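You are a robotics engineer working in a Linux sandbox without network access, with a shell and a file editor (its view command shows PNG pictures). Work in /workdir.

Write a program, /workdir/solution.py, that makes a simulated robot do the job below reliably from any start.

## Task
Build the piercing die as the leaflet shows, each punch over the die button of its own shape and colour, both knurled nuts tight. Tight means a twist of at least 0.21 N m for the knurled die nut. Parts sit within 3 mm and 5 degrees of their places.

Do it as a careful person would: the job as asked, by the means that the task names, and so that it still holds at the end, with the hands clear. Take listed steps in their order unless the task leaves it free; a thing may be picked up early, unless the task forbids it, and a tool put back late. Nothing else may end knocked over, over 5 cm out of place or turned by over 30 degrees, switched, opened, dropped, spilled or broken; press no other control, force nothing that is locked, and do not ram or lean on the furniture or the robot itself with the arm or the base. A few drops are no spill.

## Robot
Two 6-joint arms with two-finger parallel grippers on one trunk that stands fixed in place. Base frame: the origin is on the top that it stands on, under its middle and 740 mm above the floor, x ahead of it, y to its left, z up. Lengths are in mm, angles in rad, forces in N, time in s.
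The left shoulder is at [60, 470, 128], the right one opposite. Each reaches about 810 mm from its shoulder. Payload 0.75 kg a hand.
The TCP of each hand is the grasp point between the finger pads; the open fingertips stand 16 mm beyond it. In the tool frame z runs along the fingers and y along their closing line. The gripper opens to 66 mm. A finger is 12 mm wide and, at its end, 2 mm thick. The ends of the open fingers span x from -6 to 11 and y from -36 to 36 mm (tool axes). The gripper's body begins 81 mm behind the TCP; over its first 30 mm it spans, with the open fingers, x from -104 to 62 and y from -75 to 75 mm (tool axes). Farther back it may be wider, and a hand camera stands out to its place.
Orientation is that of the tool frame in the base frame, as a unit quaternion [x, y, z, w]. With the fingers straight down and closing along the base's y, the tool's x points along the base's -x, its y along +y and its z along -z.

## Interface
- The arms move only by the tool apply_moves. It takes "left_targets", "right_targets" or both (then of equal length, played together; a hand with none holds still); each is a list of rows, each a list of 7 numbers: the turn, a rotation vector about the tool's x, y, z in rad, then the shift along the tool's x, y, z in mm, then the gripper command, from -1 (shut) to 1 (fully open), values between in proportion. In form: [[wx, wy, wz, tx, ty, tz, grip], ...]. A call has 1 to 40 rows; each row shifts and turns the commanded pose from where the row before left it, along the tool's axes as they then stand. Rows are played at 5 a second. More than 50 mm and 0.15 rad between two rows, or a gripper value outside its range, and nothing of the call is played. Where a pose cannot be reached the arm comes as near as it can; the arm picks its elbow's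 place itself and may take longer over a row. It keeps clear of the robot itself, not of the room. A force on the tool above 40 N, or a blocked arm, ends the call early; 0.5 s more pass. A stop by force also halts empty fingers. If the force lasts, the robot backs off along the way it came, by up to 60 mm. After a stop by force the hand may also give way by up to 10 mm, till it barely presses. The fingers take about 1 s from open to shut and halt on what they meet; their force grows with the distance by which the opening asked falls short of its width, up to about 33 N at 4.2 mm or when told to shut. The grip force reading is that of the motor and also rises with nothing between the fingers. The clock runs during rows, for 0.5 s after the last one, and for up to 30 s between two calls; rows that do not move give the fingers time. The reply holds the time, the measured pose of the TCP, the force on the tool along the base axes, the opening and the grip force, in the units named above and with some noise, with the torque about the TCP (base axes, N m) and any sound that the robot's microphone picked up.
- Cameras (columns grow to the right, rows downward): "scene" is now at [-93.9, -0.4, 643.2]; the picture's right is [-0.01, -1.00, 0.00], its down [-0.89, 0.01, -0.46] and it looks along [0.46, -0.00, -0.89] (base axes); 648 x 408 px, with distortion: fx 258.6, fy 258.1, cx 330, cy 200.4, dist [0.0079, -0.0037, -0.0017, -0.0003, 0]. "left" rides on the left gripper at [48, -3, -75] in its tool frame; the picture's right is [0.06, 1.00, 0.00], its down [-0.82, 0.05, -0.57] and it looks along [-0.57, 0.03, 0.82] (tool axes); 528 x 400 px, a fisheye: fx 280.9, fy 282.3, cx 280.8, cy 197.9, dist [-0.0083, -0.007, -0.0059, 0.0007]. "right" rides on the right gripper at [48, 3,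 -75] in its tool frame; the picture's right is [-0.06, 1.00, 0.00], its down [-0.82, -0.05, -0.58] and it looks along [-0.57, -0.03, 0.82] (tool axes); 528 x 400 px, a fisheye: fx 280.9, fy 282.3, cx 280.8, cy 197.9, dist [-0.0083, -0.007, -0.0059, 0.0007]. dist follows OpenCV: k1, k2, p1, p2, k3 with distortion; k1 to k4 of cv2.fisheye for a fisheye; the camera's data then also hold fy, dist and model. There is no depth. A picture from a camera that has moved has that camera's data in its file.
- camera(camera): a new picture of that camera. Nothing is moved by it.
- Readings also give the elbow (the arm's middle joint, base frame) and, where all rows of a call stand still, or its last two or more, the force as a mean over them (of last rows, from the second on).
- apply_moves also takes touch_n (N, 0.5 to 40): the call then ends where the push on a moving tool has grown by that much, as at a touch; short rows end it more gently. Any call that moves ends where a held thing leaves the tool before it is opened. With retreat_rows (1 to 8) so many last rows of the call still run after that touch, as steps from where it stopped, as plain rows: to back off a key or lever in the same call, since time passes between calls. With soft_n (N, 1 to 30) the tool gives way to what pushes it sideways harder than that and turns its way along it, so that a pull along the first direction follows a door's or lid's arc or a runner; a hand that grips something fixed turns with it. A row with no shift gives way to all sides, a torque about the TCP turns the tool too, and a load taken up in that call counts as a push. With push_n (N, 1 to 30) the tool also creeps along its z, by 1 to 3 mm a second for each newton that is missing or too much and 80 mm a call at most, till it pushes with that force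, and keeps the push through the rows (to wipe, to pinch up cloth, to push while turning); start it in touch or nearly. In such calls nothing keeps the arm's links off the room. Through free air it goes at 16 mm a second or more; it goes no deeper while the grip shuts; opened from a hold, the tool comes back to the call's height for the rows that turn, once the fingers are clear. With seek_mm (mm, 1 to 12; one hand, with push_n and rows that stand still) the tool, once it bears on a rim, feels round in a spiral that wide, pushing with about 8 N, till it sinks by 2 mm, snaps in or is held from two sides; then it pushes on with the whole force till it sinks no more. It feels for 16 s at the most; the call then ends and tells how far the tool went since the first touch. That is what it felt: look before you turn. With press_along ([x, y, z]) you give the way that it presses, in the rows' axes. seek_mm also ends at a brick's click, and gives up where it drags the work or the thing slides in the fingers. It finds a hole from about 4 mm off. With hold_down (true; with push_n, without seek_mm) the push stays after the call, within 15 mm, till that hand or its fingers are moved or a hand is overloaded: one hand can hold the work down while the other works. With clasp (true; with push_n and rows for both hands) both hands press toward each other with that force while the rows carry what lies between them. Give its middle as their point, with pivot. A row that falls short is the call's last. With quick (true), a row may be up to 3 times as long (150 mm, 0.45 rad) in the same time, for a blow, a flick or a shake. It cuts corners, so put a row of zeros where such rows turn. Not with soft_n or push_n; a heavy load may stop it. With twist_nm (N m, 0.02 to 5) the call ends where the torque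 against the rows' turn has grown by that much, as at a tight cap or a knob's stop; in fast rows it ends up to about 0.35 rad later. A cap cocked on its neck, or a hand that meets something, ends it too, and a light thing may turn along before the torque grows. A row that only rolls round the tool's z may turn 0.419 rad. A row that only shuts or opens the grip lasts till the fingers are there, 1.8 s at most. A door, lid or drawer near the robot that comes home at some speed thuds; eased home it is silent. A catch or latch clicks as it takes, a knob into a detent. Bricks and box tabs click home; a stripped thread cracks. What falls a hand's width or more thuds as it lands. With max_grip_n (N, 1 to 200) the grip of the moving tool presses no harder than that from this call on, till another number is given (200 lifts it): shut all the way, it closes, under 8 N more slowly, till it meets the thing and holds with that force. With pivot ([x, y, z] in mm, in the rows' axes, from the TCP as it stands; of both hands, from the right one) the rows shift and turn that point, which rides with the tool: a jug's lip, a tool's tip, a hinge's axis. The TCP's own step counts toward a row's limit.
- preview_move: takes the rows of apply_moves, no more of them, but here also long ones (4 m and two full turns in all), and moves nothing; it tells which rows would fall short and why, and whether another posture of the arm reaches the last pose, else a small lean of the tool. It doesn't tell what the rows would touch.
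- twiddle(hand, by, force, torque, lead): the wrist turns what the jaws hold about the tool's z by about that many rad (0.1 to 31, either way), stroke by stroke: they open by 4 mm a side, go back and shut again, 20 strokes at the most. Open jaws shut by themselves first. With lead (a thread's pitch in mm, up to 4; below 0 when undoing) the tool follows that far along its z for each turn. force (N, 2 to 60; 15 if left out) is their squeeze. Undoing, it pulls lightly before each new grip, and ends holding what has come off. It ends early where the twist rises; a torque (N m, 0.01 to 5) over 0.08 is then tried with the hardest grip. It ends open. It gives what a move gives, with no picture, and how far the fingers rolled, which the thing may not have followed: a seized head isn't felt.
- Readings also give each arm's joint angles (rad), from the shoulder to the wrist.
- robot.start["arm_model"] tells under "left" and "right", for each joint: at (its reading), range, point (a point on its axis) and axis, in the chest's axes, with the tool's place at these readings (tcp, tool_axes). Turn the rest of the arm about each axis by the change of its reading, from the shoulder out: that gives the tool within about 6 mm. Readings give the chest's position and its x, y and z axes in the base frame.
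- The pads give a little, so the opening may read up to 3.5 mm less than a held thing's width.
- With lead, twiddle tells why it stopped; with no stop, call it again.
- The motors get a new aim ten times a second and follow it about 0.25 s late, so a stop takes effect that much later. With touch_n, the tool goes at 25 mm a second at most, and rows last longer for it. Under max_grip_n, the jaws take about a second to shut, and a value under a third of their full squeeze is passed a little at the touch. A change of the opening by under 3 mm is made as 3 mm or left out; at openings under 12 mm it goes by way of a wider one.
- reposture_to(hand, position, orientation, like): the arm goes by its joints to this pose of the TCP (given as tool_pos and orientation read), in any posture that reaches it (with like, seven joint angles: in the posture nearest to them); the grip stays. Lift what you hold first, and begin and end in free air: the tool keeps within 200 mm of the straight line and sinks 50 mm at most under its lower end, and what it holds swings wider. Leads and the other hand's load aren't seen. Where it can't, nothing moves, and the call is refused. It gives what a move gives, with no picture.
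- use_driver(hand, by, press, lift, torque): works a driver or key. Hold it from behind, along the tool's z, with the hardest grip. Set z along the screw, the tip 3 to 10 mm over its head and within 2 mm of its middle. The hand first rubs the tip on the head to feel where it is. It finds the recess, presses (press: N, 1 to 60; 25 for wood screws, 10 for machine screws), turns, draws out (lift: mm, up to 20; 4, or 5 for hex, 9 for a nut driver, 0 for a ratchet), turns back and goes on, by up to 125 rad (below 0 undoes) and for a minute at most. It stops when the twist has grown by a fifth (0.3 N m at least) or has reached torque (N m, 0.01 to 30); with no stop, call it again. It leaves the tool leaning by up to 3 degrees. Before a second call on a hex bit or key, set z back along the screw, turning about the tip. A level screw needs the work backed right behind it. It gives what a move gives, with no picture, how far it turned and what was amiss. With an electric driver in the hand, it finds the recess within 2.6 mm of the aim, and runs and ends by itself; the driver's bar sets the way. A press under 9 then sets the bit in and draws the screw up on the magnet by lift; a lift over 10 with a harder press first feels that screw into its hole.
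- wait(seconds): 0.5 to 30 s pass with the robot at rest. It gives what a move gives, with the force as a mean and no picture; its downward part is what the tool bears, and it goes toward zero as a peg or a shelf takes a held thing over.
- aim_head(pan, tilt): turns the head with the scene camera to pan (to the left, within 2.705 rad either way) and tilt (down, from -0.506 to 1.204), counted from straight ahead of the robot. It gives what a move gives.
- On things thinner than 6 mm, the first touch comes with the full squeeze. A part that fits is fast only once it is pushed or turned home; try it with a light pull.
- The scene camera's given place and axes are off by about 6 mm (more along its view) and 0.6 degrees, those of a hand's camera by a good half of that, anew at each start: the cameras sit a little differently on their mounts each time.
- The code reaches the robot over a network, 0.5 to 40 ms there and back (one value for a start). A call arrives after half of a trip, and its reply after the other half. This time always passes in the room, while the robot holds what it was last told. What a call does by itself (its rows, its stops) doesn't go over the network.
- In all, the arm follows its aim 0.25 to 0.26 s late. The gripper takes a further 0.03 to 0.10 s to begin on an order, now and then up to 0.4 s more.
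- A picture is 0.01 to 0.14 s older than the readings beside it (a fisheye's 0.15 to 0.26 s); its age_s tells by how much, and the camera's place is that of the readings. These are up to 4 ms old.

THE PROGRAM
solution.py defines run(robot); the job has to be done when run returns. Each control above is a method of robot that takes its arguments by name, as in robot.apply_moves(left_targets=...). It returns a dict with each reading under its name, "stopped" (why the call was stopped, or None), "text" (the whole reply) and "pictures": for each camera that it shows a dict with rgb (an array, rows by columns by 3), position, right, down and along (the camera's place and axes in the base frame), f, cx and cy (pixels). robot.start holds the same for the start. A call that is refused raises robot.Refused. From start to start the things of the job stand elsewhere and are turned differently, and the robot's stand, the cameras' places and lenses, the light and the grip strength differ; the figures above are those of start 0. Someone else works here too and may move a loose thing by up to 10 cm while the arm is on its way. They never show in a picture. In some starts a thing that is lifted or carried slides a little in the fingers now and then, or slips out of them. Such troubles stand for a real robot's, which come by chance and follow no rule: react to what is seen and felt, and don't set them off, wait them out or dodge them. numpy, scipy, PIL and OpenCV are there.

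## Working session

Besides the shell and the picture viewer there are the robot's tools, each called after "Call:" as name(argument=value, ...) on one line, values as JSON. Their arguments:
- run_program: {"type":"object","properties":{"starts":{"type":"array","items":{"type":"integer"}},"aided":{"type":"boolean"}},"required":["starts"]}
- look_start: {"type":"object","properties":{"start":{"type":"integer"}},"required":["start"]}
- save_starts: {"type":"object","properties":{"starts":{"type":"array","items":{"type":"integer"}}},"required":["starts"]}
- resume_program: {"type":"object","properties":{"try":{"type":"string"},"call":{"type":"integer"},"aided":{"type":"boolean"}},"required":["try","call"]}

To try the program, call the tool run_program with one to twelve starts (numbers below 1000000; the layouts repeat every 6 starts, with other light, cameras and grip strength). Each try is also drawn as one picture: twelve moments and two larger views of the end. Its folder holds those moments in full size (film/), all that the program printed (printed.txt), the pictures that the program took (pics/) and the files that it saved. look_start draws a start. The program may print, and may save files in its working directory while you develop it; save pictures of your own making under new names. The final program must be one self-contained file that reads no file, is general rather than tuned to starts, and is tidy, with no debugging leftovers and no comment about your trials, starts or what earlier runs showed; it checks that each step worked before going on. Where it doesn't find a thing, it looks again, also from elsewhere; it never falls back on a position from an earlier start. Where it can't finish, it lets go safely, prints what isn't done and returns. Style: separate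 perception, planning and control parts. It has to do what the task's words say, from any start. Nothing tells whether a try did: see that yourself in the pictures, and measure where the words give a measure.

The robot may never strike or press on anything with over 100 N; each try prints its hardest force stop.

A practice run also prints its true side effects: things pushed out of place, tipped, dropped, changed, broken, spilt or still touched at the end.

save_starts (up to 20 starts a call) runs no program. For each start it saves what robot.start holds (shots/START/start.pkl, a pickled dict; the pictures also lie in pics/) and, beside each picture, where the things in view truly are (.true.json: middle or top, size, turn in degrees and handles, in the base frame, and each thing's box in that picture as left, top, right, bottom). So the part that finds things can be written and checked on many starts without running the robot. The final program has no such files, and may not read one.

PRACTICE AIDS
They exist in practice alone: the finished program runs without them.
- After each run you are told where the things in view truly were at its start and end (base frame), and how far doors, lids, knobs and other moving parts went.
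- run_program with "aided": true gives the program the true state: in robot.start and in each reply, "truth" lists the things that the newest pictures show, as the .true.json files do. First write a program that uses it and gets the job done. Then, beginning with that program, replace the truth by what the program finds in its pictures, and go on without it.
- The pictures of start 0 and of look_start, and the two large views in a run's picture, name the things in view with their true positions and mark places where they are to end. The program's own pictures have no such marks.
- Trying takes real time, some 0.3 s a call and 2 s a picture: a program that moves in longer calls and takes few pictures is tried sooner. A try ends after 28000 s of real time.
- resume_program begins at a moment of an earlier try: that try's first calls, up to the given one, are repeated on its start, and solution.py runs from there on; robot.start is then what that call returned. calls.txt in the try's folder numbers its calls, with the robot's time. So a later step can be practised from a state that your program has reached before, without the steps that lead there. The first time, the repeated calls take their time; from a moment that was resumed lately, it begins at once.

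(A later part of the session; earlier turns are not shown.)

```bash
cd /workdir && cat src/60_job.py
```

```text
# ====================================================================== job

TRIES = 7
HEAD_TILT = 1.1
SEARCH_GRID = np.array(list(product((-40, 80, 220, 360), (-300, -150, 0, 150, 300), [0])))


class Job:
    """The order of the work, and what to do when a step goes wrong."""

    def __init__(self, robot):
        self.robot = robot
        self.arms = {side: Worker(robot, side) for side in ('left', 'right')}
        self.world = World([arm.kinematics.shoulder for arm in self.arms.values()])
        for arm in self.arms.values():
            arm.world = self.world

    def use(self, side):
        """Get all but one arm out of the way; returns that one."""
        for arm in self.arms.values():
            if arm.side != side:
                arm.park()
        return self.arms.get(side)

    def scene(self):
        self.use(None)
        return View(self.robot.camera(camera='scene')['pictures']['scene'])

    def prepare(self):
        """Find everything with the head and let each arm get its bearings; failing that, look from elsewhere."""
        for pan in (0, 0.3, -0.3):
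            if pan:
                self.robot.aim_head(pan=pan, tilt=HEAD_TILT)
            try:
                self.world.survey(self.scene())
                for side in self.arms:
                    self.use(side).get_bearings()
                return
            except Setback as setback:
                print(f'Setback: {setback}.')
        raise Setback('the die cannot be found')

    def peer_at(self, point):
        """A close view of a point by the handier arm, or None."""
        arms = sorted(self.arms.values(), key=lambda arm: abs(np.linalg.norm(arm.kinematics.shoulder - point) - 380))
        for arm, yaw in product(arms, (-45, 0, -90, -135, 45)):
            if self.use(arm.side).peer_at(point, 210, yaw):
                return arm.look_round()
        return None

    def places_to_look(self, thing, wary):
        """The berth that a lost thing was over, where the head suspects it, where it was last, then everywhere."""
        scene, berth = self.scene(), self.world.berth(thing)
        self.world.watch.update(scene)
        places = [carry(berth.place, thing.kind.shape.middle)] if berth else []
        places += [find.middle for find in self.world.search(scene, thing, wary)[:5]] + [thing.middle * (1, 1, 0)]
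        return places + sorted(SEARCH_GRID, key=lambda point: np.linalg.norm(point - thing.middle))

    def find(self, thing):
        """Look for a lost thing until it shows clearly in the middle of a close view."""
        for wary in (True, False):
            places, seen = self.places_to_look(thing, wary), []
            for arm in self.arms.values():
                arm.grip(OPEN_GAP)
            while places and len(seen) < 40:
                point = places.pop(0)
                view = all(np.linalg.norm(point - other) > 25 for other in seen) and self.peer_at(point)
                if not view:
                    continue
                if self.world.search_berth(view, thing):
                    return
                seen.append(point)
                for find in self.world.search(view, thing, wary)[:1]:
                    if find.quality > SURE_FIT and find.merit > 0.15:
                        if np.linalg.norm(find.middle - point) < 30:
                            return self.world.take_find(thing, find.pose)
                        places.insert(0, find.middle)
        raise Setback(f'the {thing.kind.name} is nowhere to be seen')

    def planner(self, thing):
        calibrations = {side: arm.calibration for side, arm in self.arms.items()}
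        return Planner(calibrations, thing.kind, self.world.bodies(thing), self.world.table_top)

    def leg_for(self, thing, seat, ask_robot=False):
        """The best first leg from where a thing is to a seat, or None."""
        planner, release = self.planner(thing), shift(z=seat.release)

        def passable(leg):
            way = planner.way_to(leg, thing.pose, self.arms[leg.side].pose, seat.entry + 22 if leg.final else 25)
            return way and (not ask_robot or self.use(leg.side).can_follow(way, 7))

        leg = planner.choose(thing.pose, release @ self.world.die @ seat.place, passable, thing.shunned)
        return leg._replace(goal=invert(release) @ leg.goal) if leg and leg.final else leg

    def cost(self, thing, seat):
        if self.world.has_entered(thing, seat):
            return -99
        leg = self.leg_for(thing, seat)
        return leg.cost if leg else 99

    def next_pair(self, seats):
        """The part and the seat to do next: the easiest of the pairing that is easiest in all."""
        things = self.world.loose(seats[0].kind)
        seats = [seat for seat in seats if seat.kind is seats[0].kind]
        for thing in things:
            if thing.lost:
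                self.find(thing)
        if len(seats) == 1:
            return things[0], seats[0]
        costs = [[self.cost(thing, seat) for thing in things] for seat in seats]
        trace('costs', np.round(costs, 1).tolist())  #dev
        order = min(permutations(range(len(things))), key=lambda order: sum(row[k] for row, k in zip(costs, order)))
        row = min(range(len(seats)), key=lambda row: costs[row][order[row]])
        return things[order[row]], seats[row]

    def choose_end(self, thing, seat):
        """Of a fallen part whose ends are alike, count the handier one as its top."""
        if thing.kind.reversible and not thing.upright:
            first, cost = thing.pose, self.cost(thing, seat)
            thing.pose = about(frame(position=thing.middle), (0, 0, 0, 0, 0, np.pi)) @ first
            if self.cost(thing, seat) > cost:
                thing.pose = first

    def fetch(self, thing, seat):
        """Pick a thing up with the arm and the grasp that suit its seat; returns the leg begun."""
        self.choose_end(thing, seat)
        for _ in range(4):
            leg, middle, before = self.leg_for(thing, seat, True), thing.middle, thing.pose
            if not leg:
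                raise thing.lose('cannot be taken to its place from where it seems to be')
            trace('leg', thing.kind.name, leg.side, 'final' if leg.final else show(leg.goal), round(leg.cost, 1), show(thing.pose @ leg.hold @ DOWN))  #dev
            arm = self.use(leg.side)
            arm.look_over(thing, leg.hold, HOVER)
            if np.linalg.norm(thing.middle - middle) < 4 and abs(heading(thing.pose @ invert(before))) < 0.12:
                break
        thing.shunned.append(leg)
        arm.take(thing, leg.hold)
        return leg

    def bring(self, thing, seat):
        """Carry a thing into its seat, by way of the table if need be; returns the arm that let go of it."""
        for _ in range(4):
            leg = self.fetch(thing, seat)
            arm = self.arms[leg.side]
            if leg.final:
                thing.pose = arm.insert(seat, leg.goal)
                return arm
            arm.set_down(leg.goal)
        raise Setback(f'the {thing.kind.name} gets no nearer to its place')

    def hand_over(self, thing, seat):
        """Bring the handiest arm over a thing that is in its seat; returns that arm."""
        planner, place = self.planner(thing), shift(z=seat.release) @ self.world.die @ seat.place
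        costs = planner.table(place, 0)
        for side, *grasp in sorted(costs, key=costs.get)[:12]:
            if self.use(side).reach(shift(z=30) @ place @ planner.holds[tuple(grasp)]):
                return self.arms[side]
        raise Setback(f'no arm gets to the {thing.kind.name}')

    def fit(self, thing, seat):
        if self.world.has_entered(thing, seat):
            arm, thing.pose = self.hand_over(thing, seat), shift(z=(seat.place - thing.pose)[2, 3]) @ thing.pose
            arm.look_round()
        else:
            arm = self.bring(thing, seat)
        pressed = seat.release and seat.kind is not NUT and arm.press_home(thing.pose)
        arm.withdraw()
        if not (pressed or thing.kind is NUT or not seat.release and self.world.is_home(arm.look_round(), thing)):
            raise thing.lose('is not home')
        thing.seat = seat
        self.world.tightenings = list(TIGHTENINGS)

    def tighten(self, seat, twist, run, ease):
        nut = next(thing for thing in self.world.things if thing.seat is seat)
        arm = self.hand_over(nut, seat)
        firm = arm.tighten(nut, twist, run, ease)
        if not ease and not (firm and self.world.is_home(arm.look_round(), nut)):
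            raise Setback('the nut is not down and tight')

    def advance(self):
        world = self.world
        checkpoint(self, world.undone()[0])  #dev
        seats = next((world.vacant(seats) for seats in STEPS if world.vacant(seats)), None)
        if seats:
            self.fit(*self.next_pair(seats))
        else:
            self.tighten(*world.tightenings[0])
            del world.tightenings[0]

    def build(self):
        """Work through the leaflet's steps; each gets several tries."""
        setbacks = Counter()
        while self.world.undone():
            stage = len(self.world.undone()), len(self.world.tightenings)
            try:
                self.advance()
            except Setback as setback:
                trace('SETBACK', setback)  #dev
                setbacks[stage] += 1
                if setbacks[stage] == TRIES:
                    raise
                print(f'Setback: {setback}.')
                self.get_clear()

    def get_clear(self):
        for arm in self.arms.values():
            if not arm.parked:
                arm.get_clear()

    def finish(self):
        for arm in self.arms.values():
            with suppress(Setback):
                arm.park()
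        undone = self.world.undone()
        print('Not done: ' + ', '.join(undone) + '.' if undone else 'The die is built and both nuts are tight.')


def run(robot):
    job = Job(robot)
    try:
        job.prepare()
        job.build()
    except Setback as setback:
        print(f'Giving up: {setback}.')
        job.get_clear()
    job.finish()
```

```bash
cd /workdir && cat src/00_head.py src/10_shapes.py
```

```text
"""Assemble the piercing die with two soft arms, guided by their cameras.

Lengths are in mm and angles in rad.  A pose is a 4 x 4 matrix, a twist is a
shift followed by a rotation vector.  The die's frame has x along the base
(round station at -x, cross station at +x), the stripper pins at -y and its
origin on the table.

Sections: geometry, part models, perception, arm model, planning, control, job.
"""
from collections import Counter, namedtuple
from contextlib import suppress
from functools import cached_property, lru_cache
from itertools import islice, permutations, product

import cv2
import numpy as np
from scipy.ndimage import gaussian_filter1d
from scipy.spatial import ConvexHull

DEG = np.pi / 180
UP = np.array([0.0, 0.0, 1.0])


class Setback(Exception):
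    """A step did not work out; it may be tried again."""


# ================================================================= geometry

def frame(rotation=None, position=(0, 0, 0)):
    pose = np.eye(4)
    if rotation is not None:
        pose[:3, :3] = rotation
    pose[:3, 3] = position
    return pose


def rotation_of(vector):
    return cv2.Rodrigues(np.array(vector, float))[0]


def vector_of(rotation):
    skew = np.array([rotation[2, 1] - rotation[1, 2], rotation[0, 2] - rotation[2, 0],
                     rotation[1, 0] - rotation[0, 1]]) / 2
    sine, cosine = np.linalg.norm(skew), (np.trace(rotation) - 1) / 2
    if sine > 1e-4:
        return skew / sine * np.arctan2(sine, cosine)
    return skew if cosine > 0 else cv2.Rodrigues(np.array(rotation))[0].ravel()


def nearest_rotation(matrix):
    left, _, right = np.linalg.svd(matrix)
    return left @ right


def quaternion_rotation(quaternion):
    axis, sine = np.array(quaternion[:3], float), np.linalg.norm(quaternion[:3])
    return rotation_of(axis * 2 * np.arctan2(sine, quaternion[3]) / max(sine, 1e-12))


def rotation_quaternion(rotation):
    vector = vector_of(rotation)
    angle = np.linalg.norm(vector)
    return [*(vector * np.sin(angle / 2) / max(angle, 1e-12)).tolist(), float(np.cos(angle / 2))]


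def shift(x=0.0, y=0.0, z=0.0):
    return frame(position=(x, y, z))


def turn(x=0.0, y=0.0, z=0.0):
    return frame(rotation_of((x, y, z)))


def planar(x, y, yaw=0.0, z=0.0):
    return frame(rotation_of((0, 0, yaw)), (x, y, z))


def invert(pose):
    return frame(pose[:3, :3].T, -pose[:3, :3].T @ pose[:3, 3])


def carry(pose, points):
    return np.asarray(points, float) @ pose[:3, :3].T + pose[:3, 3]


def from_twist(twist):
    return frame(rotation_of(twist[3:]), twist[:3])


def to_twist(pose):
    return np.r_[pose[:3, 3], vector_of(pose[:3, :3])]


def about(pivot, twist):
    """The motion that applies a twist in the axes of a pivot frame."""
    return pivot @ from_twist(twist) @ invert(pivot)


def adjoint(pose):
    """Maps small twists from a frame's own axes to its parent's."""
    rotation, (x, y, z) = pose[:3, :3], pose[:3, 3]
    matrix = np.zeros((6, 6))
    matrix[:3, :3] = matrix[3:, 3:] = rotation
    matrix[:3, 3:] = np.array([[0, -z, y], [z, 0, -x], [-y, x, 0]]) @ rotation
    return matrix


def heading(pose):
    """The turn about the vertical, read from the y axis so that a lean does not matter."""
    return np.arctan2(-pose[0, 1], pose[1, 1])


def tilt(pose):
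    return np.arccos(np.clip(pose[2, 2], -1, 1))


def wrap(angle, period=2 * np.pi):
    return (angle + period / 2) % period - period / 2


def distance(first, second):
    return float(np.linalg.norm(first[:3, 3] - second[:3, 3]))


def spread(across, up, lean, yaw):
    """Covariance of a twist from its standard deviations."""
    return np.diag(np.array([across, across, up, lean, lean, yaw]) ** 2 + 1e-10)


# ============================================================== part models

BASE_TOP, BLOCK_TOP, PIN_TOP = 22.0, 35.0, 50.0
STATION_X = {'round': -34.0, 'diamond': 0.0, 'cross': 34.0}
PILLAR_X, STUD_X, PIN_X, PIN_Y = 85.0, 58.0, 58.0, -10.0
BEVEL = 0.6
TIP_X, TIP_Z = 3.4, 16.0


def rectangle(length, width, corner=0.0, x=0.0, y=0.0):
    a, b = length / 2, width / 2
    half = [(a, corner - b), (a, b - corner), (a - corner, b), (corner - a, b)] if corner \
        else [(a, -b), (a, b)]
    return np.vstack([half, -np.array(half)]) + (x, y)


def polygon(diameter, sides, x=0.0, y=0.0, phase=0.0):
    angles = phase + np.arange(sides) * 2 * np.pi / sides
    return np.c_[np.cos(angles), np.sin(angles)] * diameter / 2 + (x, y)


def cross(span, arm, x=0.0):
    a, b = span / 2, arm / 2
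    half = [(a, -b), (a, b), (b, b), (b, a), (-b, a), (-b, b)]
    return np.vstack([half, -np.array(half)]) + (x, 0)


Solid = namedtuple('Solid', 'normals offsets centre radius corners')
Edges = namedtuple('Edges', 'points tangents rises labels')


def convex(corners):
    """The convex solid that has these corners."""
    corners = np.asarray(corners, float)
    planes = np.unique(np.round(ConvexHull(corners).equations, 5) + 0.0, axis=0)
    centre = (corners.min(0) + corners.max(0)) / 2
    return Solid(planes[:, :3], -planes[:, 3], centre, np.linalg.norm(corners - centre, axis=1).max(), corners)


class Shape:
    """The visible edges of a thing, true to within its roughness, and the convex solids that it fills."""

    def __init__(self, spacing=1.5, most_per_line=200, roughness=0.0):
        self.spacing, self.most_per_line, self.roughness = spacing, most_per_line, roughness
        self.pieces, self.rods, self.solids = [], [], []

    def _add(self, points, tangents, rise, label):
        count = len(points)
        self.pieces.append(Edges(points, tangents, np.full(count, float(rise)), np.full(count, label)))

    def line(self, start, end, rise=0.0, label='edge'):
        """A straight edge; rise is the height of a parallel edge that may be taken for it."""
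        start, end = np.array(start, float), np.array(end, float)
        length = np.linalg.norm(end - start)
        count = int(np.clip((length - 2) / self.spacing, 1, self.most_per_line))
        along = (1 + (length - 2) * (np.arange(count) + 0.5) / count) / length
        self._add(start + along[:, None] * (end - start),
                  np.tile((end - start) / length, (count, 1)), rise, label)

    def outline(self, corners, z, rise=0.0, label='edge'):
        for start, end in zip(corners, np.roll(corners, -1, 0)):
            self.line((*start, z), (*end, z), rise, label)

    def rim(self, diameter, z, x=0.0, y=0.0, rise=0.0, label='edge'):
        count = max(12, int(np.pi * diameter / self.spacing))
        ring = polygon(2, count)
        self._add(np.c_[ring * diameter / 2 + (x, y), np.full(count, z)],
                  np.c_[-ring[:, 1], ring[:, 0], np.zeros(count)], rise, label)

    def fill(self, corners, low, high):
        self.hull([(*corner, z) for corner in corners for z in (low, high)])

    def hull(self, corners):
        self.solids.append(convex(corners))

    def block(self, corners, low, high, uprights=True, label='edge'):
        self.outline(corners, high, label=label)
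        self.outline(corners, low, high - low, label)
        self.fill(corners, low, high)
        for corner in corners if uprights else ():
            self.line((*corner, low), (*corner, high), label=label)

    def plate(self, length, width, corner, height):
        """A slab with cut corners and a bevel round its top."""
        top = rectangle(length - 2 * BEVEL, width - 2 * BEVEL, corner)
        self.outline(top, height)
        self.outline(rectangle(length, width, corner), 1.5, height)
        self.fill(top, 0, height - BEVEL)

    def rod(self, diameter, low, high, x=0.0, y=0.0, top=None, foot=None, label='edge'):
        """A cylinder; top and foot are the diameters of its end faces, 0 if they don't show."""
        top, foot = (diameter if end is None else end for end in (top, foot))
        if top:
            self.rim(top, high, x, y, label=label)
        if foot:
            self.rim(foot, low, x, y, high - low, label)
        self.rods.append((x, y, diameter / 2, low, high, label))
        self.fill(polygon(diameter, 16, x, y), low, high)

    def station(self, kind, z, x=0.0, play=0.0):
        """The opening that a punch goes through."""
        if kind == 'round':
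            self.rim(14.8 + play, z, x, label=kind)
        elif kind == 'diamond':
            self.outline(polygon(18.6 + 1.4 * play, 4, x), z, label=kind)
        else:
            self.outline(cross(16.7 + play, 8.2 + play, x), z, label=kind)

    @cached_property
    def fixed_edges(self):
        return Edges(*(np.concatenate(column) for column in zip(*self.pieces)))

    def edges(self, eye):
        """All edges, with the outlines of the cylinders as they look from eye."""
        pieces = [self.fixed_edges]
        for x, y, radius, low, high, label in self.rods:
            away = max(np.hypot(eye[0] - x, eye[1] - y), 1.001 * radius)
            bearing = np.arctan2(eye[1] - y, eye[0] - x)
            heights = np.arange(low + 1.5, high - 1, self.spacing)
            count = len(heights)
            for angle in bearing + np.arccos(radius / away) * np.array([-1, 1]):
                foot = (x + radius * np.cos(angle), y + radius * np.sin(angle))
                pieces.append(Edges(np.c_[np.tile(foot, (count, 1)), heights], np.tile(UP, (count, 1)),
                                    np.zeros(count), np.full(count, label)))
        return Edges(*(np.concatenate(column) for column in zip(*pieces)))

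    @cached_property
    def corners(self):
        return np.vstack([solid.corners for solid in self.solids])

    @cached_property
    def bounds(self):
        return self.corners.min(0), self.corners.max(0)

    @property
    def middle(self):
        return np.mean(self.bounds, 0)

    @property
    def height(self):
        return self.bounds[1][2]

    @property
    def core(self):
        """Points along the shape's longest way through."""
        size = np.ptp(self.corners, axis=0)
        return self.middle + np.outer(np.linspace(-0.42, 0.42, 10), size * (size == size.max()))


def base_shape():
    shape = Shape(2.0)
    shape.plate(216.6, 96.2, 7.7, BASE_TOP)
    for x in STATION_X.values():
        shape.outline(rectangle(25.9, 25.9, x=x), BASE_TOP, label='pocket')
    for side in (-1, 1):
        shape.rim(17, BASE_TOP, side * PILLAR_X, label='bore')
        shape.block(rectangle(13.3, 41.5, x=side * 58.2), BASE_TOP, BLOCK_TOP)
        shape.rim(5.7, PIN_TOP - 0.4, side * PIN_X, PIN_Y, label='pin')
        shape.fill(polygon(7, 8, side * PIN_X, PIN_Y), BLOCK_TOP, PIN_TOP - 0.4)
        for y in (-35.1, 35.1):
            shape.block(polygon(12.6, 6, side * 94.2, y, np.pi / 2), BASE_TOP, BASE_TOP + 2, False, 'bolt')
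    return shape


def rack_shape():
    shape = Shape(2.0)
    shape.plate(202, 39.4, 3.0, 33)
    for side in (-1, 1):
        shape.block(rectangle(16, 38, x=side * 109), 0, 4, False)
    return shape


def pillar_shape():
    shape = Shape()
    shape.rod(15.9, 1.5, 99.6, top=0)
    shape.rim(15.9, 99.6, rise=2)
    shape.rim(13.8, 101.4)
    shape.fill(polygon(13.8, 12), 0, 101.4)
    return shape


def button_shape(kind):
    shape = Shape(1.2)
    shape.block(rectangle(24.2, 24.2), 0.4, 19)
    shape.station(kind, 19, play=-0.8)
    return shape


def stripper_shape():
    shape = Shape(1.5, 36)
    shape.plate(132.3, 42, 3.7, 10)
    for kind, x in STATION_X.items():
        shape.station(kind, 9.8, x, -0.8)
    for side in (-1, 1):
        shape.rim(8.3, 9.8, side * PIN_X, PIN_Y, label='pin')
    return shape


def spring_shape():
    shape = Shape(1.2, roughness=0.4)
    shape.rod(26.6, 1.8, 43.3)
    shape.rim(16.2, 43.3, label='bore')
    return shape


def punch_plate_shape():
    shape = Shape(1.5, 44)
    shape.plate(202.3, 40, 5.6, 12)
    for kind, x in STATION_X.items():
        shape.station(kind, 12.4, x, 0.6)
    for side in (-1, 1):
        shape.rim(16.2, 11.6, side * PILLAR_X, label='bore')
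        shape.rod(7.6, 12, 46.5, side * STUD_X, top=6, foot=0, label='stud')
    return shape


def punch_shape(kind):
    shape = Shape(1.0)
    shape.rod(22, 40, 50, top=21.5)
    if kind == 'round':
        shape.rod(13, 0, 40, top=0, label='shank')
    else:
        shape.block(polygon(16.1, 4) if kind == 'diamond' else rectangle(15, 6.4), 0, 40, label='shank')
    if kind == 'cross':
        shape.block(rectangle(6.4, 15), 0, 40, label='shank')
    return shape


def shoe_shape():
    shape = Shape(1.2, 36)
    shape.plate(202.3, 40, 5.6, 12)
    for side in (-1, 1):
        shape.rim(16.2, 11.3, side * PILLAR_X, label='bore')
        shape.rim(9.2, 11.3, side * STUD_X, label='bore')
    shape.rod(18.4, 12, 31.5)
    shape.rim(16.8, 32.6)
    return shape


def nut_shape():
    shape = Shape(1.2, roughness=0.15)
    shape.rod(27.4, 7.5, 19)
    shape.rim(8.6, 19, label='bore')
    shape.rod(18, 0, 7.5, top=0)
    return shape


def robot_shape(shoulders):
    """The head's pole and the feet of the arms."""
    shape = Shape()
    shape.fill(polygon(104, 16), 0, 40)
    shape.fill(rectangle(72, 72), 0, 80)
    shape.hull([(x, y, 0) for x in (-26, 26) for y in (-24, 24)]
               + [(x, y, 400) for x in (-120, -45) for y in (-20, 20)])
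    for x, y, _ in shoulders:
        shape.fill(rectangle(204, 204, 58, x, y), 0, 22)
        shape.fill(polygon(160, 16, x, y), 0, 170)
        shape.fill(rectangle(150, 110, x=x - 125, y=y), 0, 90)
    return shape


@lru_cache(maxsize=128)
def finger_shape(gap):
    """Both fingers in the tool's frame; the solids are a little oversize."""
    shape = Shape()
    for side in (-1, 1):
        def at(x, y, z):
            return (x + TIP_X, side * (y + gap / 2), z)
        shape.line(at(2, 0, 16), at(-5, 0, 16.4))
        shape.line(at(-5, 0, 16.4), at(-25.5, 5.6, -40))
        shape.line(at(4.9, 1.7, 16), at(12, 17.5, -20))
        shape.hull([at(x, y, 17) for x in (-6, 6) for y in (-0.5, 2.7)]
                   + [at(x, y, -22) for x in (-20, 13.5) for y in (3.2, 19.5)]
                   + [at(x, y, -38) for x in (-26, 17) for y in (4.8, 23)])
        shape.hull([at(x, y, -38) for x in (-26, 20) for y in (4.8, 24)]
                   + [at(x, y, z) for x in (-31, 30) for y in (5.5, 27) for z in (-46, -62)])
    return shape


def toppled(degrees, height, spin=0.0):
    """The pose of a part that has fallen over, with the middle of its foot at that height."""
    return shift(z=height) @ turn(y=degrees * DEG) @ turn(z=spin * DEG)


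# turns: how many equal positions a kind has about its upright axis, 0 for any.
# closings: in how many directions the jaws can close on it, 0 for any.
# width: how wide it is where the fingers take it.  tips: how high above its foot they may end, the best first.
# falls: how it may come to lie.  reversible: whether either end may be its top.
class Kind(namedtuple('Kind', 'name shape tint turns closings width tips mass falls reversible',
                      defaults=(0, (), 0, (), False))):
    @property
    def long(self):
        return self.closings == 2

    @property
    def tall(self):
        return self.tips[0] > 20

    @property
    def keyed(self):
        """Whether it is round where it is held, yet fits only when turned the right way."""
        return bool(self.turns) and not self.closings


BASE = Kind('die base', base_shape(), 'light', 1, 0)
RACK = Kind('rack', rack_shape(), 'cream', 2, 0)
PILLAR = Kind('pillar', pillar_shape(), 'metal', 0, 0, 16, (52, 68, 84), 0.15, [toppled(90, 8)], True)
STRIPPER = Kind('stripper', stripper_shape(), 'bronze', 1, 2, 42, (2,), 0.2)
SPRING = Kind('spring', spring_shape(), 'red', 0, 0, 27, (27,), 0.05, [toppled(90, 13.5)], True)
PLATE = Kind('punch plate', punch_plate_shape(), 'light', 1, 2, 40, (2.2,), 0.3)
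SHOE = Kind('top shoe', shoe_shape(), 'blue', 2, 2, 40, (2.2,), 0.3)
NUT = Kind('nut', nut_shape(), 'dark', 0, 0, 27.5, (4,), 0.04, [toppled(90, 13.8), toppled(180, 19)])
STATION_TINTS = {'round': 'yellow', 'diamond': 'dark', 'cross': 'blue'}
PUNCH_FALLS = {'round': [toppled(84, 6.8)], 'diamond': [toppled(83, 6.1, 45)],
               'cross': [toppled(85.5, 7.9), toppled(85.5, 8.1, 45)]}
BUTTONS = {name: Kind(name + ' button', button_shape(name), tint, 4, 4, 24, (8.5,), 0.05, [toppled(90, 12)], True)
           for name, tint in STATION_TINTS.items()}
PUNCHES = {name: Kind(name + ' punch', punch_shape(name), tint, 0 if name == 'round' else 4, 0, 22, (42,), 0.05,
                      PUNCH_FALLS[name]) for name, tint in STATION_TINTS.items()}
RACK_SOCKETS = [shift(x, 0, 5) for x in (-81, -41, 0, 41, 81)]

# place: where a part ends, in the die's frame.  entry: how far above that it first engages.
# release: how far above that it is let go, to be pressed or screwed home.  doubt: how well the place is known.
Seat = namedtuple('Seat', 'kind place entry release doubt', defaults=(0, 1))
SIDES = (-1, 1)
STEPS = [
    [Seat(PILLAR, shift(side * PILLAR_X, 0, 4), 18) for side in SIDES],
    [Seat(BUTTONS[name], shift(x, 0, 12), 10, 4) for name, x in STATION_X.items()],
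    [Seat(STRIPPER, shift(0, 0, BLOCK_TOP), 15)],
    [Seat(SPRING, shift(side * PILLAR_X, 0, BASE_TOP), 83) for side in SIDES],
    [Seat(PLATE, shift(0, 0, 67), 38)],
    [Seat(PUNCHES[name], shift(x, 0, 39), 40) for name, x in STATION_X.items()],
    [Seat(SHOE, shift(0, 0, 89), 24)],
    [Seat(NUT, shift(side * STUD_X, 0, 101), 12, 9) for side in SIDES],
]

# Twists are read from the wrist's motor, so they include its own friction.
STIFF_TWIST, LEAST_TWIST, SNUG_TWIST, FIRM_TWIST = 0.3, 0.33, 0.36, 0.43
# The nuts are done up in turn, so that the shoe stays level: the one most of its way, the other until it
# bears and back a little, then both hard.  run: how far a nut is turned at most.  ease: how far back again.
Tightening = namedtuple('Tightening', 'seat twist run ease', defaults=(FIRM_TWIST, 90, 0))
FIRST_NUT, SECOND_NUT = STEPS[-1]
TIGHTENINGS = [Tightening(FIRST_NUT, SNUG_TWIST, 27, 3.5), Tightening(SECOND_NUT, SNUG_TWIST, ease=3.5),
               Tightening(FIRST_NUT), Tightening(SECOND_NUT), Tightening(FIRST_NUT)]
```

```bash
cd /workdir && cat src/20_perception.py src/25_survey.py
```

```text
# =============================================================== perception

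Body = namedtuple('Body', 'shape pose')
Fit = namedtuple('Fit', 'pose quality count information scores')
Seen = namedtuple('Seen', 'points pixels normals labels')
ORIENTATIONS = 8


def blocked(bodies, eye, points):
    """Which points lie behind or inside one of the bodies, seen from eye."""
    hidden = np.zeros(len(points), bool)
    for shape, pose in bodies:
        back = invert(pose)
        start = carry(back, eye)
        rays = carry(back, points) - start
        lengths = (rays ** 2).sum(1)
        for solid in shape.solids:
            towards = solid.centre - start
            reach = np.clip(rays @ towards / lengths, 0, 1)
            near = np.flatnonzero(((rays * reach[:, None] - towards) ** 2).sum(1) < solid.radius ** 2)
            if len(near):
                speed = rays[near] @ solid.normals.T
                speed[np.abs(speed) < 1e-9] = 1e-9
                meets = (solid.offsets - 0.2 - solid.normals @ start) / speed
                enter = np.where(speed < 0, meets, 0).max(1)
                leave = np.where(speed > 0, meets, 1).min(1)
                hidden[near] |= np.maximum(enter, 0) < np.minimum(leave, 1)
    return hidden


class View:
    """One picture, the place that it was taken from, and what of the robot stands in the way."""

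    def __init__(self, picture, pose=None, screens=()):
        self.picture = picture
        self.image = picture['rgb'].astype(np.float32)
        self.pose = self.stated_pose(picture) if pose is None else pose
        self.screens = list(screens)
        self._ridges = {}

    @staticmethod
    def stated_pose(picture):
        axes = np.array([picture['right'], picture['down'], picture['along']]).T
        return frame(nearest_rotation(axes), picture['position'])

    def project(self, points):
        x, y, z = np.moveaxis(carry(invert(self.pose), points), -1, 0)
        picture = self.picture
        k = picture.get('dist', np.zeros(5))
        if picture.get('model') == 'fisheye':
            radius = np.hypot(x, y) + 1e-9
            angle = np.minimum(np.arctan2(radius, z), 1.5)
            a2 = angle * angle
            scale = angle * (1 + a2 * (k[0] + a2 * (k[1] + a2 * (k[2] + a2 * k[3])))) / radius
            u, v = x * scale, y * scale
        else:
            x, y = (np.clip(side / np.maximum(z, 1e-3), -2.5, 2.5) for side in (x, y))
            r2 = x * x + y * y
            scale = 1 + r2 * (k[0] + r2 * (k[1] + r2 * k[4]))
            u = x * scale + 2 * k[2] * x * y + k[3] * (r2 + 2 * x * x)
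            v = y * scale + k[2] * (r2 + 2 * y * y) + 2 * k[3] * x * y
        return np.stack([picture['f'] * u + picture['cx'],
                         picture.get('fy', picture['f']) * v + picture['cy']], -1)

    def covers(self, pixels, margin=4):
        rows, columns = self.image.shape[:2]
        inside = ((pixels > margin) & (pixels < (columns - 1 - margin, rows - 1 - margin))).all(-1)
        if self.picture.get('model') == 'fisheye':
            off_centre = pixels - (self.picture['cx'], self.picture['cy'])
            inside &= np.linalg.norm(off_centre, axis=-1) < 0.98 * self.picture['f'] - margin
        return inside

    def shows(self, points, others=()):
        return self.covers(self.project(points)) & ~blocked([*self.screens, *others], self.pose[:3, 3], points)

    def colours(self, pixels):
        grid = np.atleast_2d(pixels[..., 0]).astype(np.float32), np.atleast_2d(pixels[..., 1]).astype(np.float32)
        values = cv2.remap(self.image, *grid, cv2.INTER_CUBIC, borderMode=cv2.BORDER_REPLICATE)
        return values.reshape(*pixels.shape[:-1], 3)

    def edges_of(self, shape, pose, others=()):
        """The edges of a shape that this view would show if it stood at pose."""
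        edges = shape.edges(carry(invert(pose), self.pose[:3, 3]))
        points = carry(pose, edges.points)
        pixels = self.project(points)
        along = self.project(carry(pose, edges.points + 0.1 * edges.tangents)) - pixels
        length = np.linalg.norm(along, axis=1)
        normals = np.c_[-along[:, 1], along[:, 0]] / (length[:, None] + 1e-9)
        apart = ((self.project(points + np.outer(edges.rises, pose[:3, 2])) - pixels) * normals).sum(1)
        keep = np.flatnonzero(self.covers(pixels) & (length > 0.015) & ((edges.rises == 0) | (np.abs(apart) > 3)))
        keep = keep[~blocked([Body(shape, pose), *self.screens, *others], self.pose[:3, 3], points[keep])]
        return Seen(points[keep], pixels[keep], normals[keep], edges.labels[keep])

    def nearest_edges(self, pixels, normals, reach):
        """Offset and strength of the likeliest brightness step along each normal."""
        steps = np.arange(-reach - 2, reach + 2.01, 0.5)
        line = pixels[:, None] + steps[None, :, None] * normals[:, None]
        sideways = (normals[:, ::-1] * (1, -1))[:, None]
        profile = sum(self.colours(line + side * sideways) for side in (-1, 0, 1)) / 3
        slope = np.linalg.norm(gaussian_filter1d(profile, 1.0, axis=1, order=1), axis=2) * 2
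        peaks = np.zeros(slope.shape, bool)
        peaks[:, 1:-1] = (slope[:, 1:-1] > slope[:, :-2]) & (slope[:, 1:-1] >= slope[:, 2:])
        peaks &= (slope > 4) & (np.abs(steps) <= reach)
        merit = np.where(peaks, np.sqrt(slope) * np.exp(-0.5 * (steps / (0.7 * reach)) ** 2), 0)
        rows, best = np.arange(len(pixels)), np.clip(merit.argmax(1), 1, len(steps) - 2)
        before, peak, after = (slope[rows, best + k] for k in (-1, 0, 1))
        bend = np.minimum(before - 2 * peak + after, -1e-6)
        found = merit.max(1) > 0
        return np.where(found, steps[best] + 0.25 * (before - after) / bend, 0), np.where(found, peak, 0)

    def ridges(self, slack):
        """Per direction, how clearly an edge runs within slack pixels of each pixel."""
        if slack not in self._ridges:
            smooth = cv2.GaussianBlur(self.image, (0, 0), 0.9)
            gx, gy = cv2.Sobel(smooth, -1, 1, 0) / 8, cv2.Sobel(smooth, -1, 0, 1) / 8
            xx, yy, xy = (gx * gx).sum(2), (gy * gy).sum(2), (gx * gy).sum(2)
            size = np.sqrt(xx + yy) + 1e-6
            clarity = size ** 2 / (size ** 2 + 36)
            disc = cv2.getStructuringElement(cv2.MORPH_ELLIPSE, (2 * slack + 1, 2 * slack + 1))
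            maps = []
            for angle in np.arange(ORIENTATIONS) * np.pi / ORIENTATIONS:
                c, s = float(np.cos(angle)), float(np.sin(angle))
                share = (xx * c * c + 2 * xy * c * s + yy * s * s) / size ** 2
                maps.append(cv2.GaussianBlur(cv2.dilate(clarity * share ** 4, disc), (0, 0), 0.5 + 0.4 * slack))
            maps = np.array(maps)
            self._ridges[slack] = maps - 0.5 * maps.mean(0)
        return self._ridges[slack]


def pixel_motion(view, seen, pivot):
    """How far each seen edge moves along its normal per unit of twist about pivot."""
    steps = np.r_[[0.01] * 3, [1e-4] * 3]
    return np.array([((view.project(carry(about(pivot, twist), seen.points)) - seen.pixels) * seen.normals).sum(1)
                     for twist in np.diag(steps)]).T / steps


def align(view, shape, start, expected, pivot, covariance, others=(), reaches=(4, 3, 2, 2, 1.5)):
    """Pull a shape from start onto the picture's edges, held by a Gaussian belief round expected."""
    stiffness = np.linalg.inv(covariance)
    pose = start
    for reach in reaches:
        seen = view.edges_of(shape, pose, others)
        if len(seen.points) < 8:
            return Fit(pose, 0.0, 0, np.zeros((6, 6)), {})
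        offsets, strengths = view.nearest_edges(seen.pixels, seen.normals, reach)
        motion = pixel_motion(view, seen, pivot)
        strayed = to_twist(invert(pivot) @ pose @ invert(expected) @ pivot)
        step = np.zeros(6)
        for round_ in range(6):
            misses = offsets - motion @ step
            scale = reach * (0.5 if round_ < 2 else 0.28)
            weights = strengths / (strengths + 15) / (1 + (misses / scale) ** 2)
            information = (motion.T * weights) @ motion
            step = np.linalg.solve(information + stiffness, (motion.T * weights) @ offsets - stiffness @ strayed)
        pose = about(pivot, step) @ pose
    blur = np.hypot(0.8, shape.roughness * view.picture['f'] / distance(view.pose, pose))
    scores = strengths ** 2 / (strengths ** 2 + 50) * np.exp(-0.5 * ((offsets - motion @ step) / blur) ** 2)
    by_label = {str(label): scores[seen.labels == label] for label in np.unique(seen.labels)}
    return Fit(pose, float(scores.mean()), len(scores), information, by_label)


def sweep(view, shape, expected, pivot, covariance, others=(), keep=3):
    """Try the shape all over the believed range; returns the best few poses and the grid's slack."""
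    seen = view.edges_of(shape, expected, others)
    if len(seen.points) < 8:
        return [expected], 1
    seen = Seen(*(column[::max(1, len(seen.points) // 110)] for column in seen))
    motion = pixel_motion(view, seen, pivot)
    root = np.linalg.cholesky(covariance)
    power, modes = np.linalg.eigh(root.T @ motion.T @ motion @ root / len(motion))
    sizes, modes = np.sqrt(np.maximum(power[-3:], 0)), (root @ modes)[:, -3:]
    pitch = 1.3
    while np.prod(2 * np.round(3 * sizes / pitch) + 1) > 5000:
        pitch *= 1.2
    counts = np.round(3 * sizes / pitch).astype(int)
    grid = np.stack(np.meshgrid(*(np.arange(-n, n + 1) for n in counts), indexing='ij'), -1).reshape(-1, 3)
    deviations = grid * pitch / np.maximum(sizes, 1e-6)
    twists = deviations @ modes.T
    local = carry(invert(pivot), seen.points)[None]
    swing = np.cross(twists[:, None, 3:], local)
    moved = local + twists[:, None, :3] + swing + 0.5 * np.cross(twists[:, None, 3:], swing)
    pixels = view.project(carry(pivot, moved))
    slack = int(round(0.7 * pitch))
    maps = view.ridges(slack)
    bins = np.round(np.arctan2(seen.normals[:, 1], seen.normals[:, 0]) / np.pi * ORIENTATIONS).astype(int)
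    at = np.clip(np.round(pixels).astype(int), 0, (maps.shape[2] - 1, maps.shape[1] - 1))
    scores = (maps[bins % ORIENTATIONS, at[..., 1], at[..., 0]] * view.covers(pixels)).mean(1)
    scores -= 0.003 * (deviations ** 2).sum(1)
    poses, floor = [], 0.7 * scores.max()
    while len(poses) < keep and (not poses or scores.max() > floor):
        best = scores.argmax()
        poses.append(about(pivot, twists[best]) @ expected)
        scores[np.abs(grid - grid[best]).max(1) <= 2] = -9
    return poses, slack


def locate(view, shape, expected, covariance, others=(), pivot=None):
    """Find a shape near an expected pose.  The covariance is taken in pivot's axes, else the shape's own."""
    pivot = expected if pivot is None else pivot
    starts, slack = sweep(view, shape, expected, pivot, covariance, others)
    reaches = (*np.arange(2 + 2 * slack, 4, -2), 4, 3, 2, 2, 1.5)
    fits = [align(view, shape, start, expected, pivot, covariance, others, reaches) for start in starts]
    return max(fits, key=lambda fit: fit.quality)


def label_score(fit, *labels):
    scores = [fit.scores[label] for label in labels if label in fit.scores]
    return float(np.concatenate(scores).mean()) if scores else 0.0


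def find_mount(pictures, stated):
    """The camera's pose in the fingers' frame, from pictures (with their gaps) of the fingers."""
    mount, covariance = stated, spread(4, 5, 0, 0)
    for picture, gap in pictures * 2:
        whole, outlines = finger_shape(round(gap, 1)), Shape()
        outlines.pieces = whole.pieces
        fit = locate(View(picture, mount), outlines, np.eye(4), covariance)
        if fit.quality > 0.4:
            posterior = np.linalg.inv(np.linalg.inv(covariance) + fit.information)
            mount, covariance = invert(fit.pose) @ mount, posterior + spread(0.1, 0.1, 0, 0)
    return mount


# A tint is a stretch in (log red/green, log blue/green), both counted from the table's colour.
TINTS = {'table': ((0.02, 0.01), (-0.3, -0.1)), 'grey': ((0.11, 0.11), (0.2, 0.16)),
         'cream': ((0.16, 0.03), (0.25, -0.05)), 'red': ((0.6, 0.03), (1.5, 0.0)),
         'bronze': ((0.45, -0.19), (0.8, -0.42)), 'yellow': ((0.14, -0.16), (0.36, -0.6)),
         'blue': ((-0.04, 0.19), (-0.22, 0.65))}
CELL = 2.5
GRID = np.stack(np.meshgrid(np.arange(-220, 520, CELL), np.arange(-620, 620, CELL), [0.0], indexing='ij'), -1)[:, :, 0]
WORKTOP = (GRID[..., 0] > -110) & (GRID[..., 0] < 440) & (np.abs(GRID[..., 1]) < 470)


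def cells(points):
    """Row and column of GRID under each point."""
    return (np.asarray(points)[..., :2] - GRID[0, 0, :2]) / CELL


def paint(canvas, corners, value):
    """Fill the convex outline round some (column, row) points."""
    outline = cv2.convexHull(np.round(np.clip(corners, -2000, 2000) * 16).astype(np.int32))
    cv2.fillConvexPoly(canvas, outline, float(value), shift=4)


def disc(radius):
    return cv2.getStructuringElement(cv2.MORPH_ELLIPSE, (2 * int(radius) + 1,) * 2)


def silhouette(view, bodies):
    mask = np.zeros(view.image.shape[:2], np.float32)
    eye = invert(view.pose)
    for shape, pose in bodies:
        for solid in shape.solids:
            corners = carry(pose, solid.corners)
            corners = corners[carry(eye, corners)[:, 2] > 5]
            if len(corners) > 2:
                paint(mask, view.project(corners), 1)
    return mask


def tint_shares(view):
    """For each tint, how much each pixel looks like it."""
    levels = np.log(cv2.GaussianBlur(view.image, (0, 0), 0.7) + 10)
    features = np.dstack([levels[..., 0] - levels[..., 1], levels[..., 2] - levels[..., 1], levels.mean(2)])
    greenish = (features[..., 0] + features[..., 1] < -0.06) & (features[..., 2] > 4.0)
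    table = GRID[WORKTOP][::23]
    at = np.round(view.project(table[view.shows(table)])).astype(int)
    at = at[greenish[at[:, 1], at[:, 0]]]
    features -= np.median(features[at[:, 1], at[:, 0]], 0) if len(at) > 20 else (-0.15, -0.11, 4.9)
    gaps = []
    for pale, deep in np.array(list(TINTS.values()), np.float32):
        offset, run = features[..., :2] - pale, deep - pale
        gaps.append(((offset - np.clip(offset @ run / (run @ run), 0, 1)[..., None] * run) ** 2).sum(2))
    odds = np.exp((np.min(gaps, 0) - gaps) / (2 * 0.045 ** 2))
    shares = dict(zip(TINTS, odds / odds.sum(0)))

    # Sheen bleaches the table: grow it into whatever differs only gradually from it.
    bare = np.float32(shares['table'] ** 4)
    for _ in range(6):
        around = cv2.GaussianBlur(features * bare[..., None], (0, 0), 7) / (cv2.GaussianBlur(bare, (0, 0), 7)[..., None] + 1e-6)
        alike = np.exp(-0.5 * (((features - around) / np.float32((0.045, 0.045, 0.13))) ** 2).sum(2) ** 2)
        bare = np.float32(np.maximum(shares['table'] ** 4, alike))
    glare = np.clip((view.image.min(2) - 225) / 20, 0, 1)
    thing = np.maximum((1 - shares['table']) * (1 - alike), glare)
    brighter = np.clip((features - around)[..., 2] / 0.3 + 0.4, 0, 1)
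    shares['metal'] = np.maximum(shares['grey'] + shares['cream'], glare)
    shares['light'] = shares['metal'] * np.clip(brighter + 0.4, 0, 1)
    shares['dark'] = shares['grey'] * (1 - 0.7 * brighter) * (1 - glare)
    shares['blue'] = shares['blue'] + 0.2 * shares['grey']
    shares['yellow'] = np.maximum(shares['yellow'] + 0.3 * shares['cream'], 0.5 * glare)
    shares['cream'] = np.maximum(shares['cream'] + 0.3 * shares['grey'], 0.5 * glare)
    return {'thing': thing, **{tint: share * thing for tint, share in shares.items()}}


class Find(namedtuple('Find', 'kind pose merit quality', defaults=(0.0,))):
    @property
    def middle(self):
        return carry(self.pose, self.kind.shape.middle)


class Watch:
    """Tells from the head's pictures where something may have come to lie since the first of them."""

    def __init__(self, view, movable):
        self.view, self.first = view, self._levels(view)
        self.covered = self.suspect = silhouette(view, movable)

    @staticmethod
    def _levels(view):
        return cv2.GaussianBlur(np.log(view.image + 10), (0, 0), 0.8)

    def update(self, view):
        change = self._levels(view) - self.first
        changed = np.linalg.norm(change - np.median(change, (0, 1)), axis=2) > 0.15
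        self.suspect = cv2.dilate(np.maximum(np.float32(changed), self.covered), disc(2))

    def denies(self, points, others):
        """Which of these points are in plain view with nothing new at them."""
        columns, rows = np.float32(self.view.project(points)).T[:, None]
        return self.view.shows(points, others) & (cv2.remap(self.suspect, columns, rows, cv2.INTER_NEAREST)[0] == 0)


class Survey:
    """Finds the things on the table in one picture: blots of their tint first, then their edges."""

    def __init__(self, view, known=()):
        self.view = view
        self.shares = tint_shares(view)
        self.known = list(known)
        self.open = np.float32(view.covers(np.indices(view.image.shape[1::-1]).T, 0))
        self._pixels = {}
        self.explain([*known, *view.screens])

    def explain(self, bodies):
        self.open *= 1 - cv2.dilate(silhouette(self.view, bodies), disc(1))

    def _flat(self, tint, z):
        if z not in self._pixels:
            self._pixels[z] = self.view.project(GRID + z * UP).astype(np.float32)
        pixels = self._pixels[z]
        return cv2.remap(self.shares[tint] * self.open, pixels, None, cv2.INTER_LINEAR)

    def blots(self, kind, rest, count):
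        """The likeliest poses of a kind that lies as in rest, by tint and footprint."""
        corners = carry(rest, kind.shape.corners if kind.falls else kind.shape.solids[0].corners)
        shift_to_middle = shift(*-carry(rest, kind.shape.middle) * (1, 1, 0))
        rest, corners = shift_to_middle @ rest, carry(shift_to_middle, corners)
        heights = [round(z) for z in np.linspace(0.15, 0.9, 3) * corners[:, 2].max()]
        inside = np.mean([self._flat(kind.tint, z) + 0.3 * self._flat('thing', z) for z in heights], 0) / 1.3 * WORKTOP
        outside = np.min([self._flat('thing', z) for z in heights], 0)
        reach = int(np.hypot(corners[:, 0], corners[:, 1]).max() / CELL) + 5
        period = np.pi / 2 if kind.turns == 4 and tilt(rest) < 0.1 else np.pi
        yaws = [0.0] if kind.turns == 0 and abs(rest[2, 2]) > 0.9 else np.arange(0, period, min(0.27, 4 / reach))
        best, best_yaw = np.full(GRID.shape[:2], -1.0), np.zeros(GRID.shape[:2])
        for yaw in yaws:
            stamp = np.zeros((2 * reach + 1,) * 2, np.float32)
            paint(stamp, carry(planar(0, 0, yaw), corners)[:, 1::-1] / CELL + reach, 1)
            border = cv2.dilate(stamp, disc(4)) - cv2.dilate(stamp, disc(1))
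            score = cv2.filter2D(inside, -1, stamp / stamp.sum()) - 0.8 * cv2.filter2D(outside, -1, border / border.sum())
            best_yaw[score > best] = yaw
            best = np.maximum(best, score)
        finds = []
        while len(finds) < count and best.max() > 0.15:
            cell = np.unravel_index(best.argmax(), best.shape)
            finds.append(Find(kind, planar(*GRID[cell][:2], best_yaw[cell]) @ rest, float(best[cell])))
            cv2.circle(best, (int(cell[1]), int(cell[0])), max(10, reach // 2), -1, -1)
        return finds

    def candidates(self, kind, rests=(np.eye(4),), count=3):
        """Blots that have been fitted to the edges, the best first."""
        finds = []
        for rest in rests:
            for blot in self.blots(kind, rest, count):
                level = frame(position=carry(blot.pose, kind.shape.middle))
                size = np.ptp(kind.shape.corners, axis=0).max()
                for half_turn in (0, np.pi) if kind.turns == 1 or abs(rest[2, 2]) < 0.9 else (0,):
                    start = about(level, (0, 0, 0, 0, 0, half_turn)) @ blot.pose
                    fit = locate(self.view, kind.shape, start, spread(2.5, 0, 0, min(0.15, 5 / size)), self.known, level)
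                    merit = blot.merit * fit.quality * (1 if rest[2, 2] > 0.9 else 0.88)
                    finds.append(Find(kind, fit.pose, merit, fit.quality * (fit.count > 20)))
        return sorted(finds, key=lambda find: -find.merit)

    def share_out(self, kinds):
        """One find for each of these kinds that shows, the surest first, no two on one spot."""
        pool = {kind.name: self.candidates(kind, count=5 if kind.width < 30 and kind.width else 2) for kind in kinds}
        finds, wanted = [], [kind.name for kind in kinds]
        for find in sorted((find for finds in pool.values() for find in finds), key=lambda find: -find.merit):
            free = all(distance(find.pose, other.pose) > 18 for other in finds)
            if find.kind.name in wanted and free and find.merit > 0.08:
                finds.append(find)
                wanted.remove(find.kind.name)
        self.explain([Body(find.kind.shape, find.pose) for find in finds])
        return finds

    def table_top(self, places):
        """The cells of GRID, among and round these places, that show table or things already explained."""
        among = np.zeros(GRID.shape[:2], np.uint8)
        paint(among, cells([np.zeros(3), *(pose[:3, 3] for pose in places)])[:, ::-1], 1)
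        return (cv2.dilate(among, disc(70 / CELL)) > 0) & (cv2.blur(self._flat('thing', 0), (7, 7)) < 0.4)

    def _top_share(self, kind, pose):
        """How much the place where a standing thing would have its top looks like its tint."""
        top = carry(pose, np.c_[polygon(0.8 * kind.width, 8), np.full(8, kind.shape.height)])
        return cv2.remap(self.shares[kind.tint], np.float32([self.view.project(top)]), None, cv2.INTER_LINEAR).mean()

    def centred(self, rack):
        """The rack's pose, slid along until its sockets are under the punches; its own ends may be hidden."""
        return max((rack @ shift(x) for x in range(-18, 19)), key=lambda pose: sum(
            max(self._top_share(kind, pose @ socket) for socket in RACK_SOCKETS) for kind in PUNCHES.values()))

    def rack_contents(self, rack, kinds):
        """Which of these kinds stands in which of the rack's sockets."""
        def find_at(kind, place):
            fit = locate(self.view, kind.shape, place, spread(1.5, 0, 0, 0), [Body(RACK.shape, rack)])
            return Find(kind, place, fit.quality * (0.3 + self._top_share(kind, fit.pose)))

        table = [[find_at(kind, rack @ socket) for socket in RACK_SOCKETS] for kind in kinds]
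        order = max(permutations(range(len(RACK_SOCKETS)), len(kinds)),
                    key=lambda order: sum(row[k].merit for row, k in zip(table, order)))
        finds = [row[k] for row, k in zip(table, order)]
        self.explain([Body(RACK.shape, rack), *(Body(find.kind.shape, find.pose) for find in finds)])
        return finds
```

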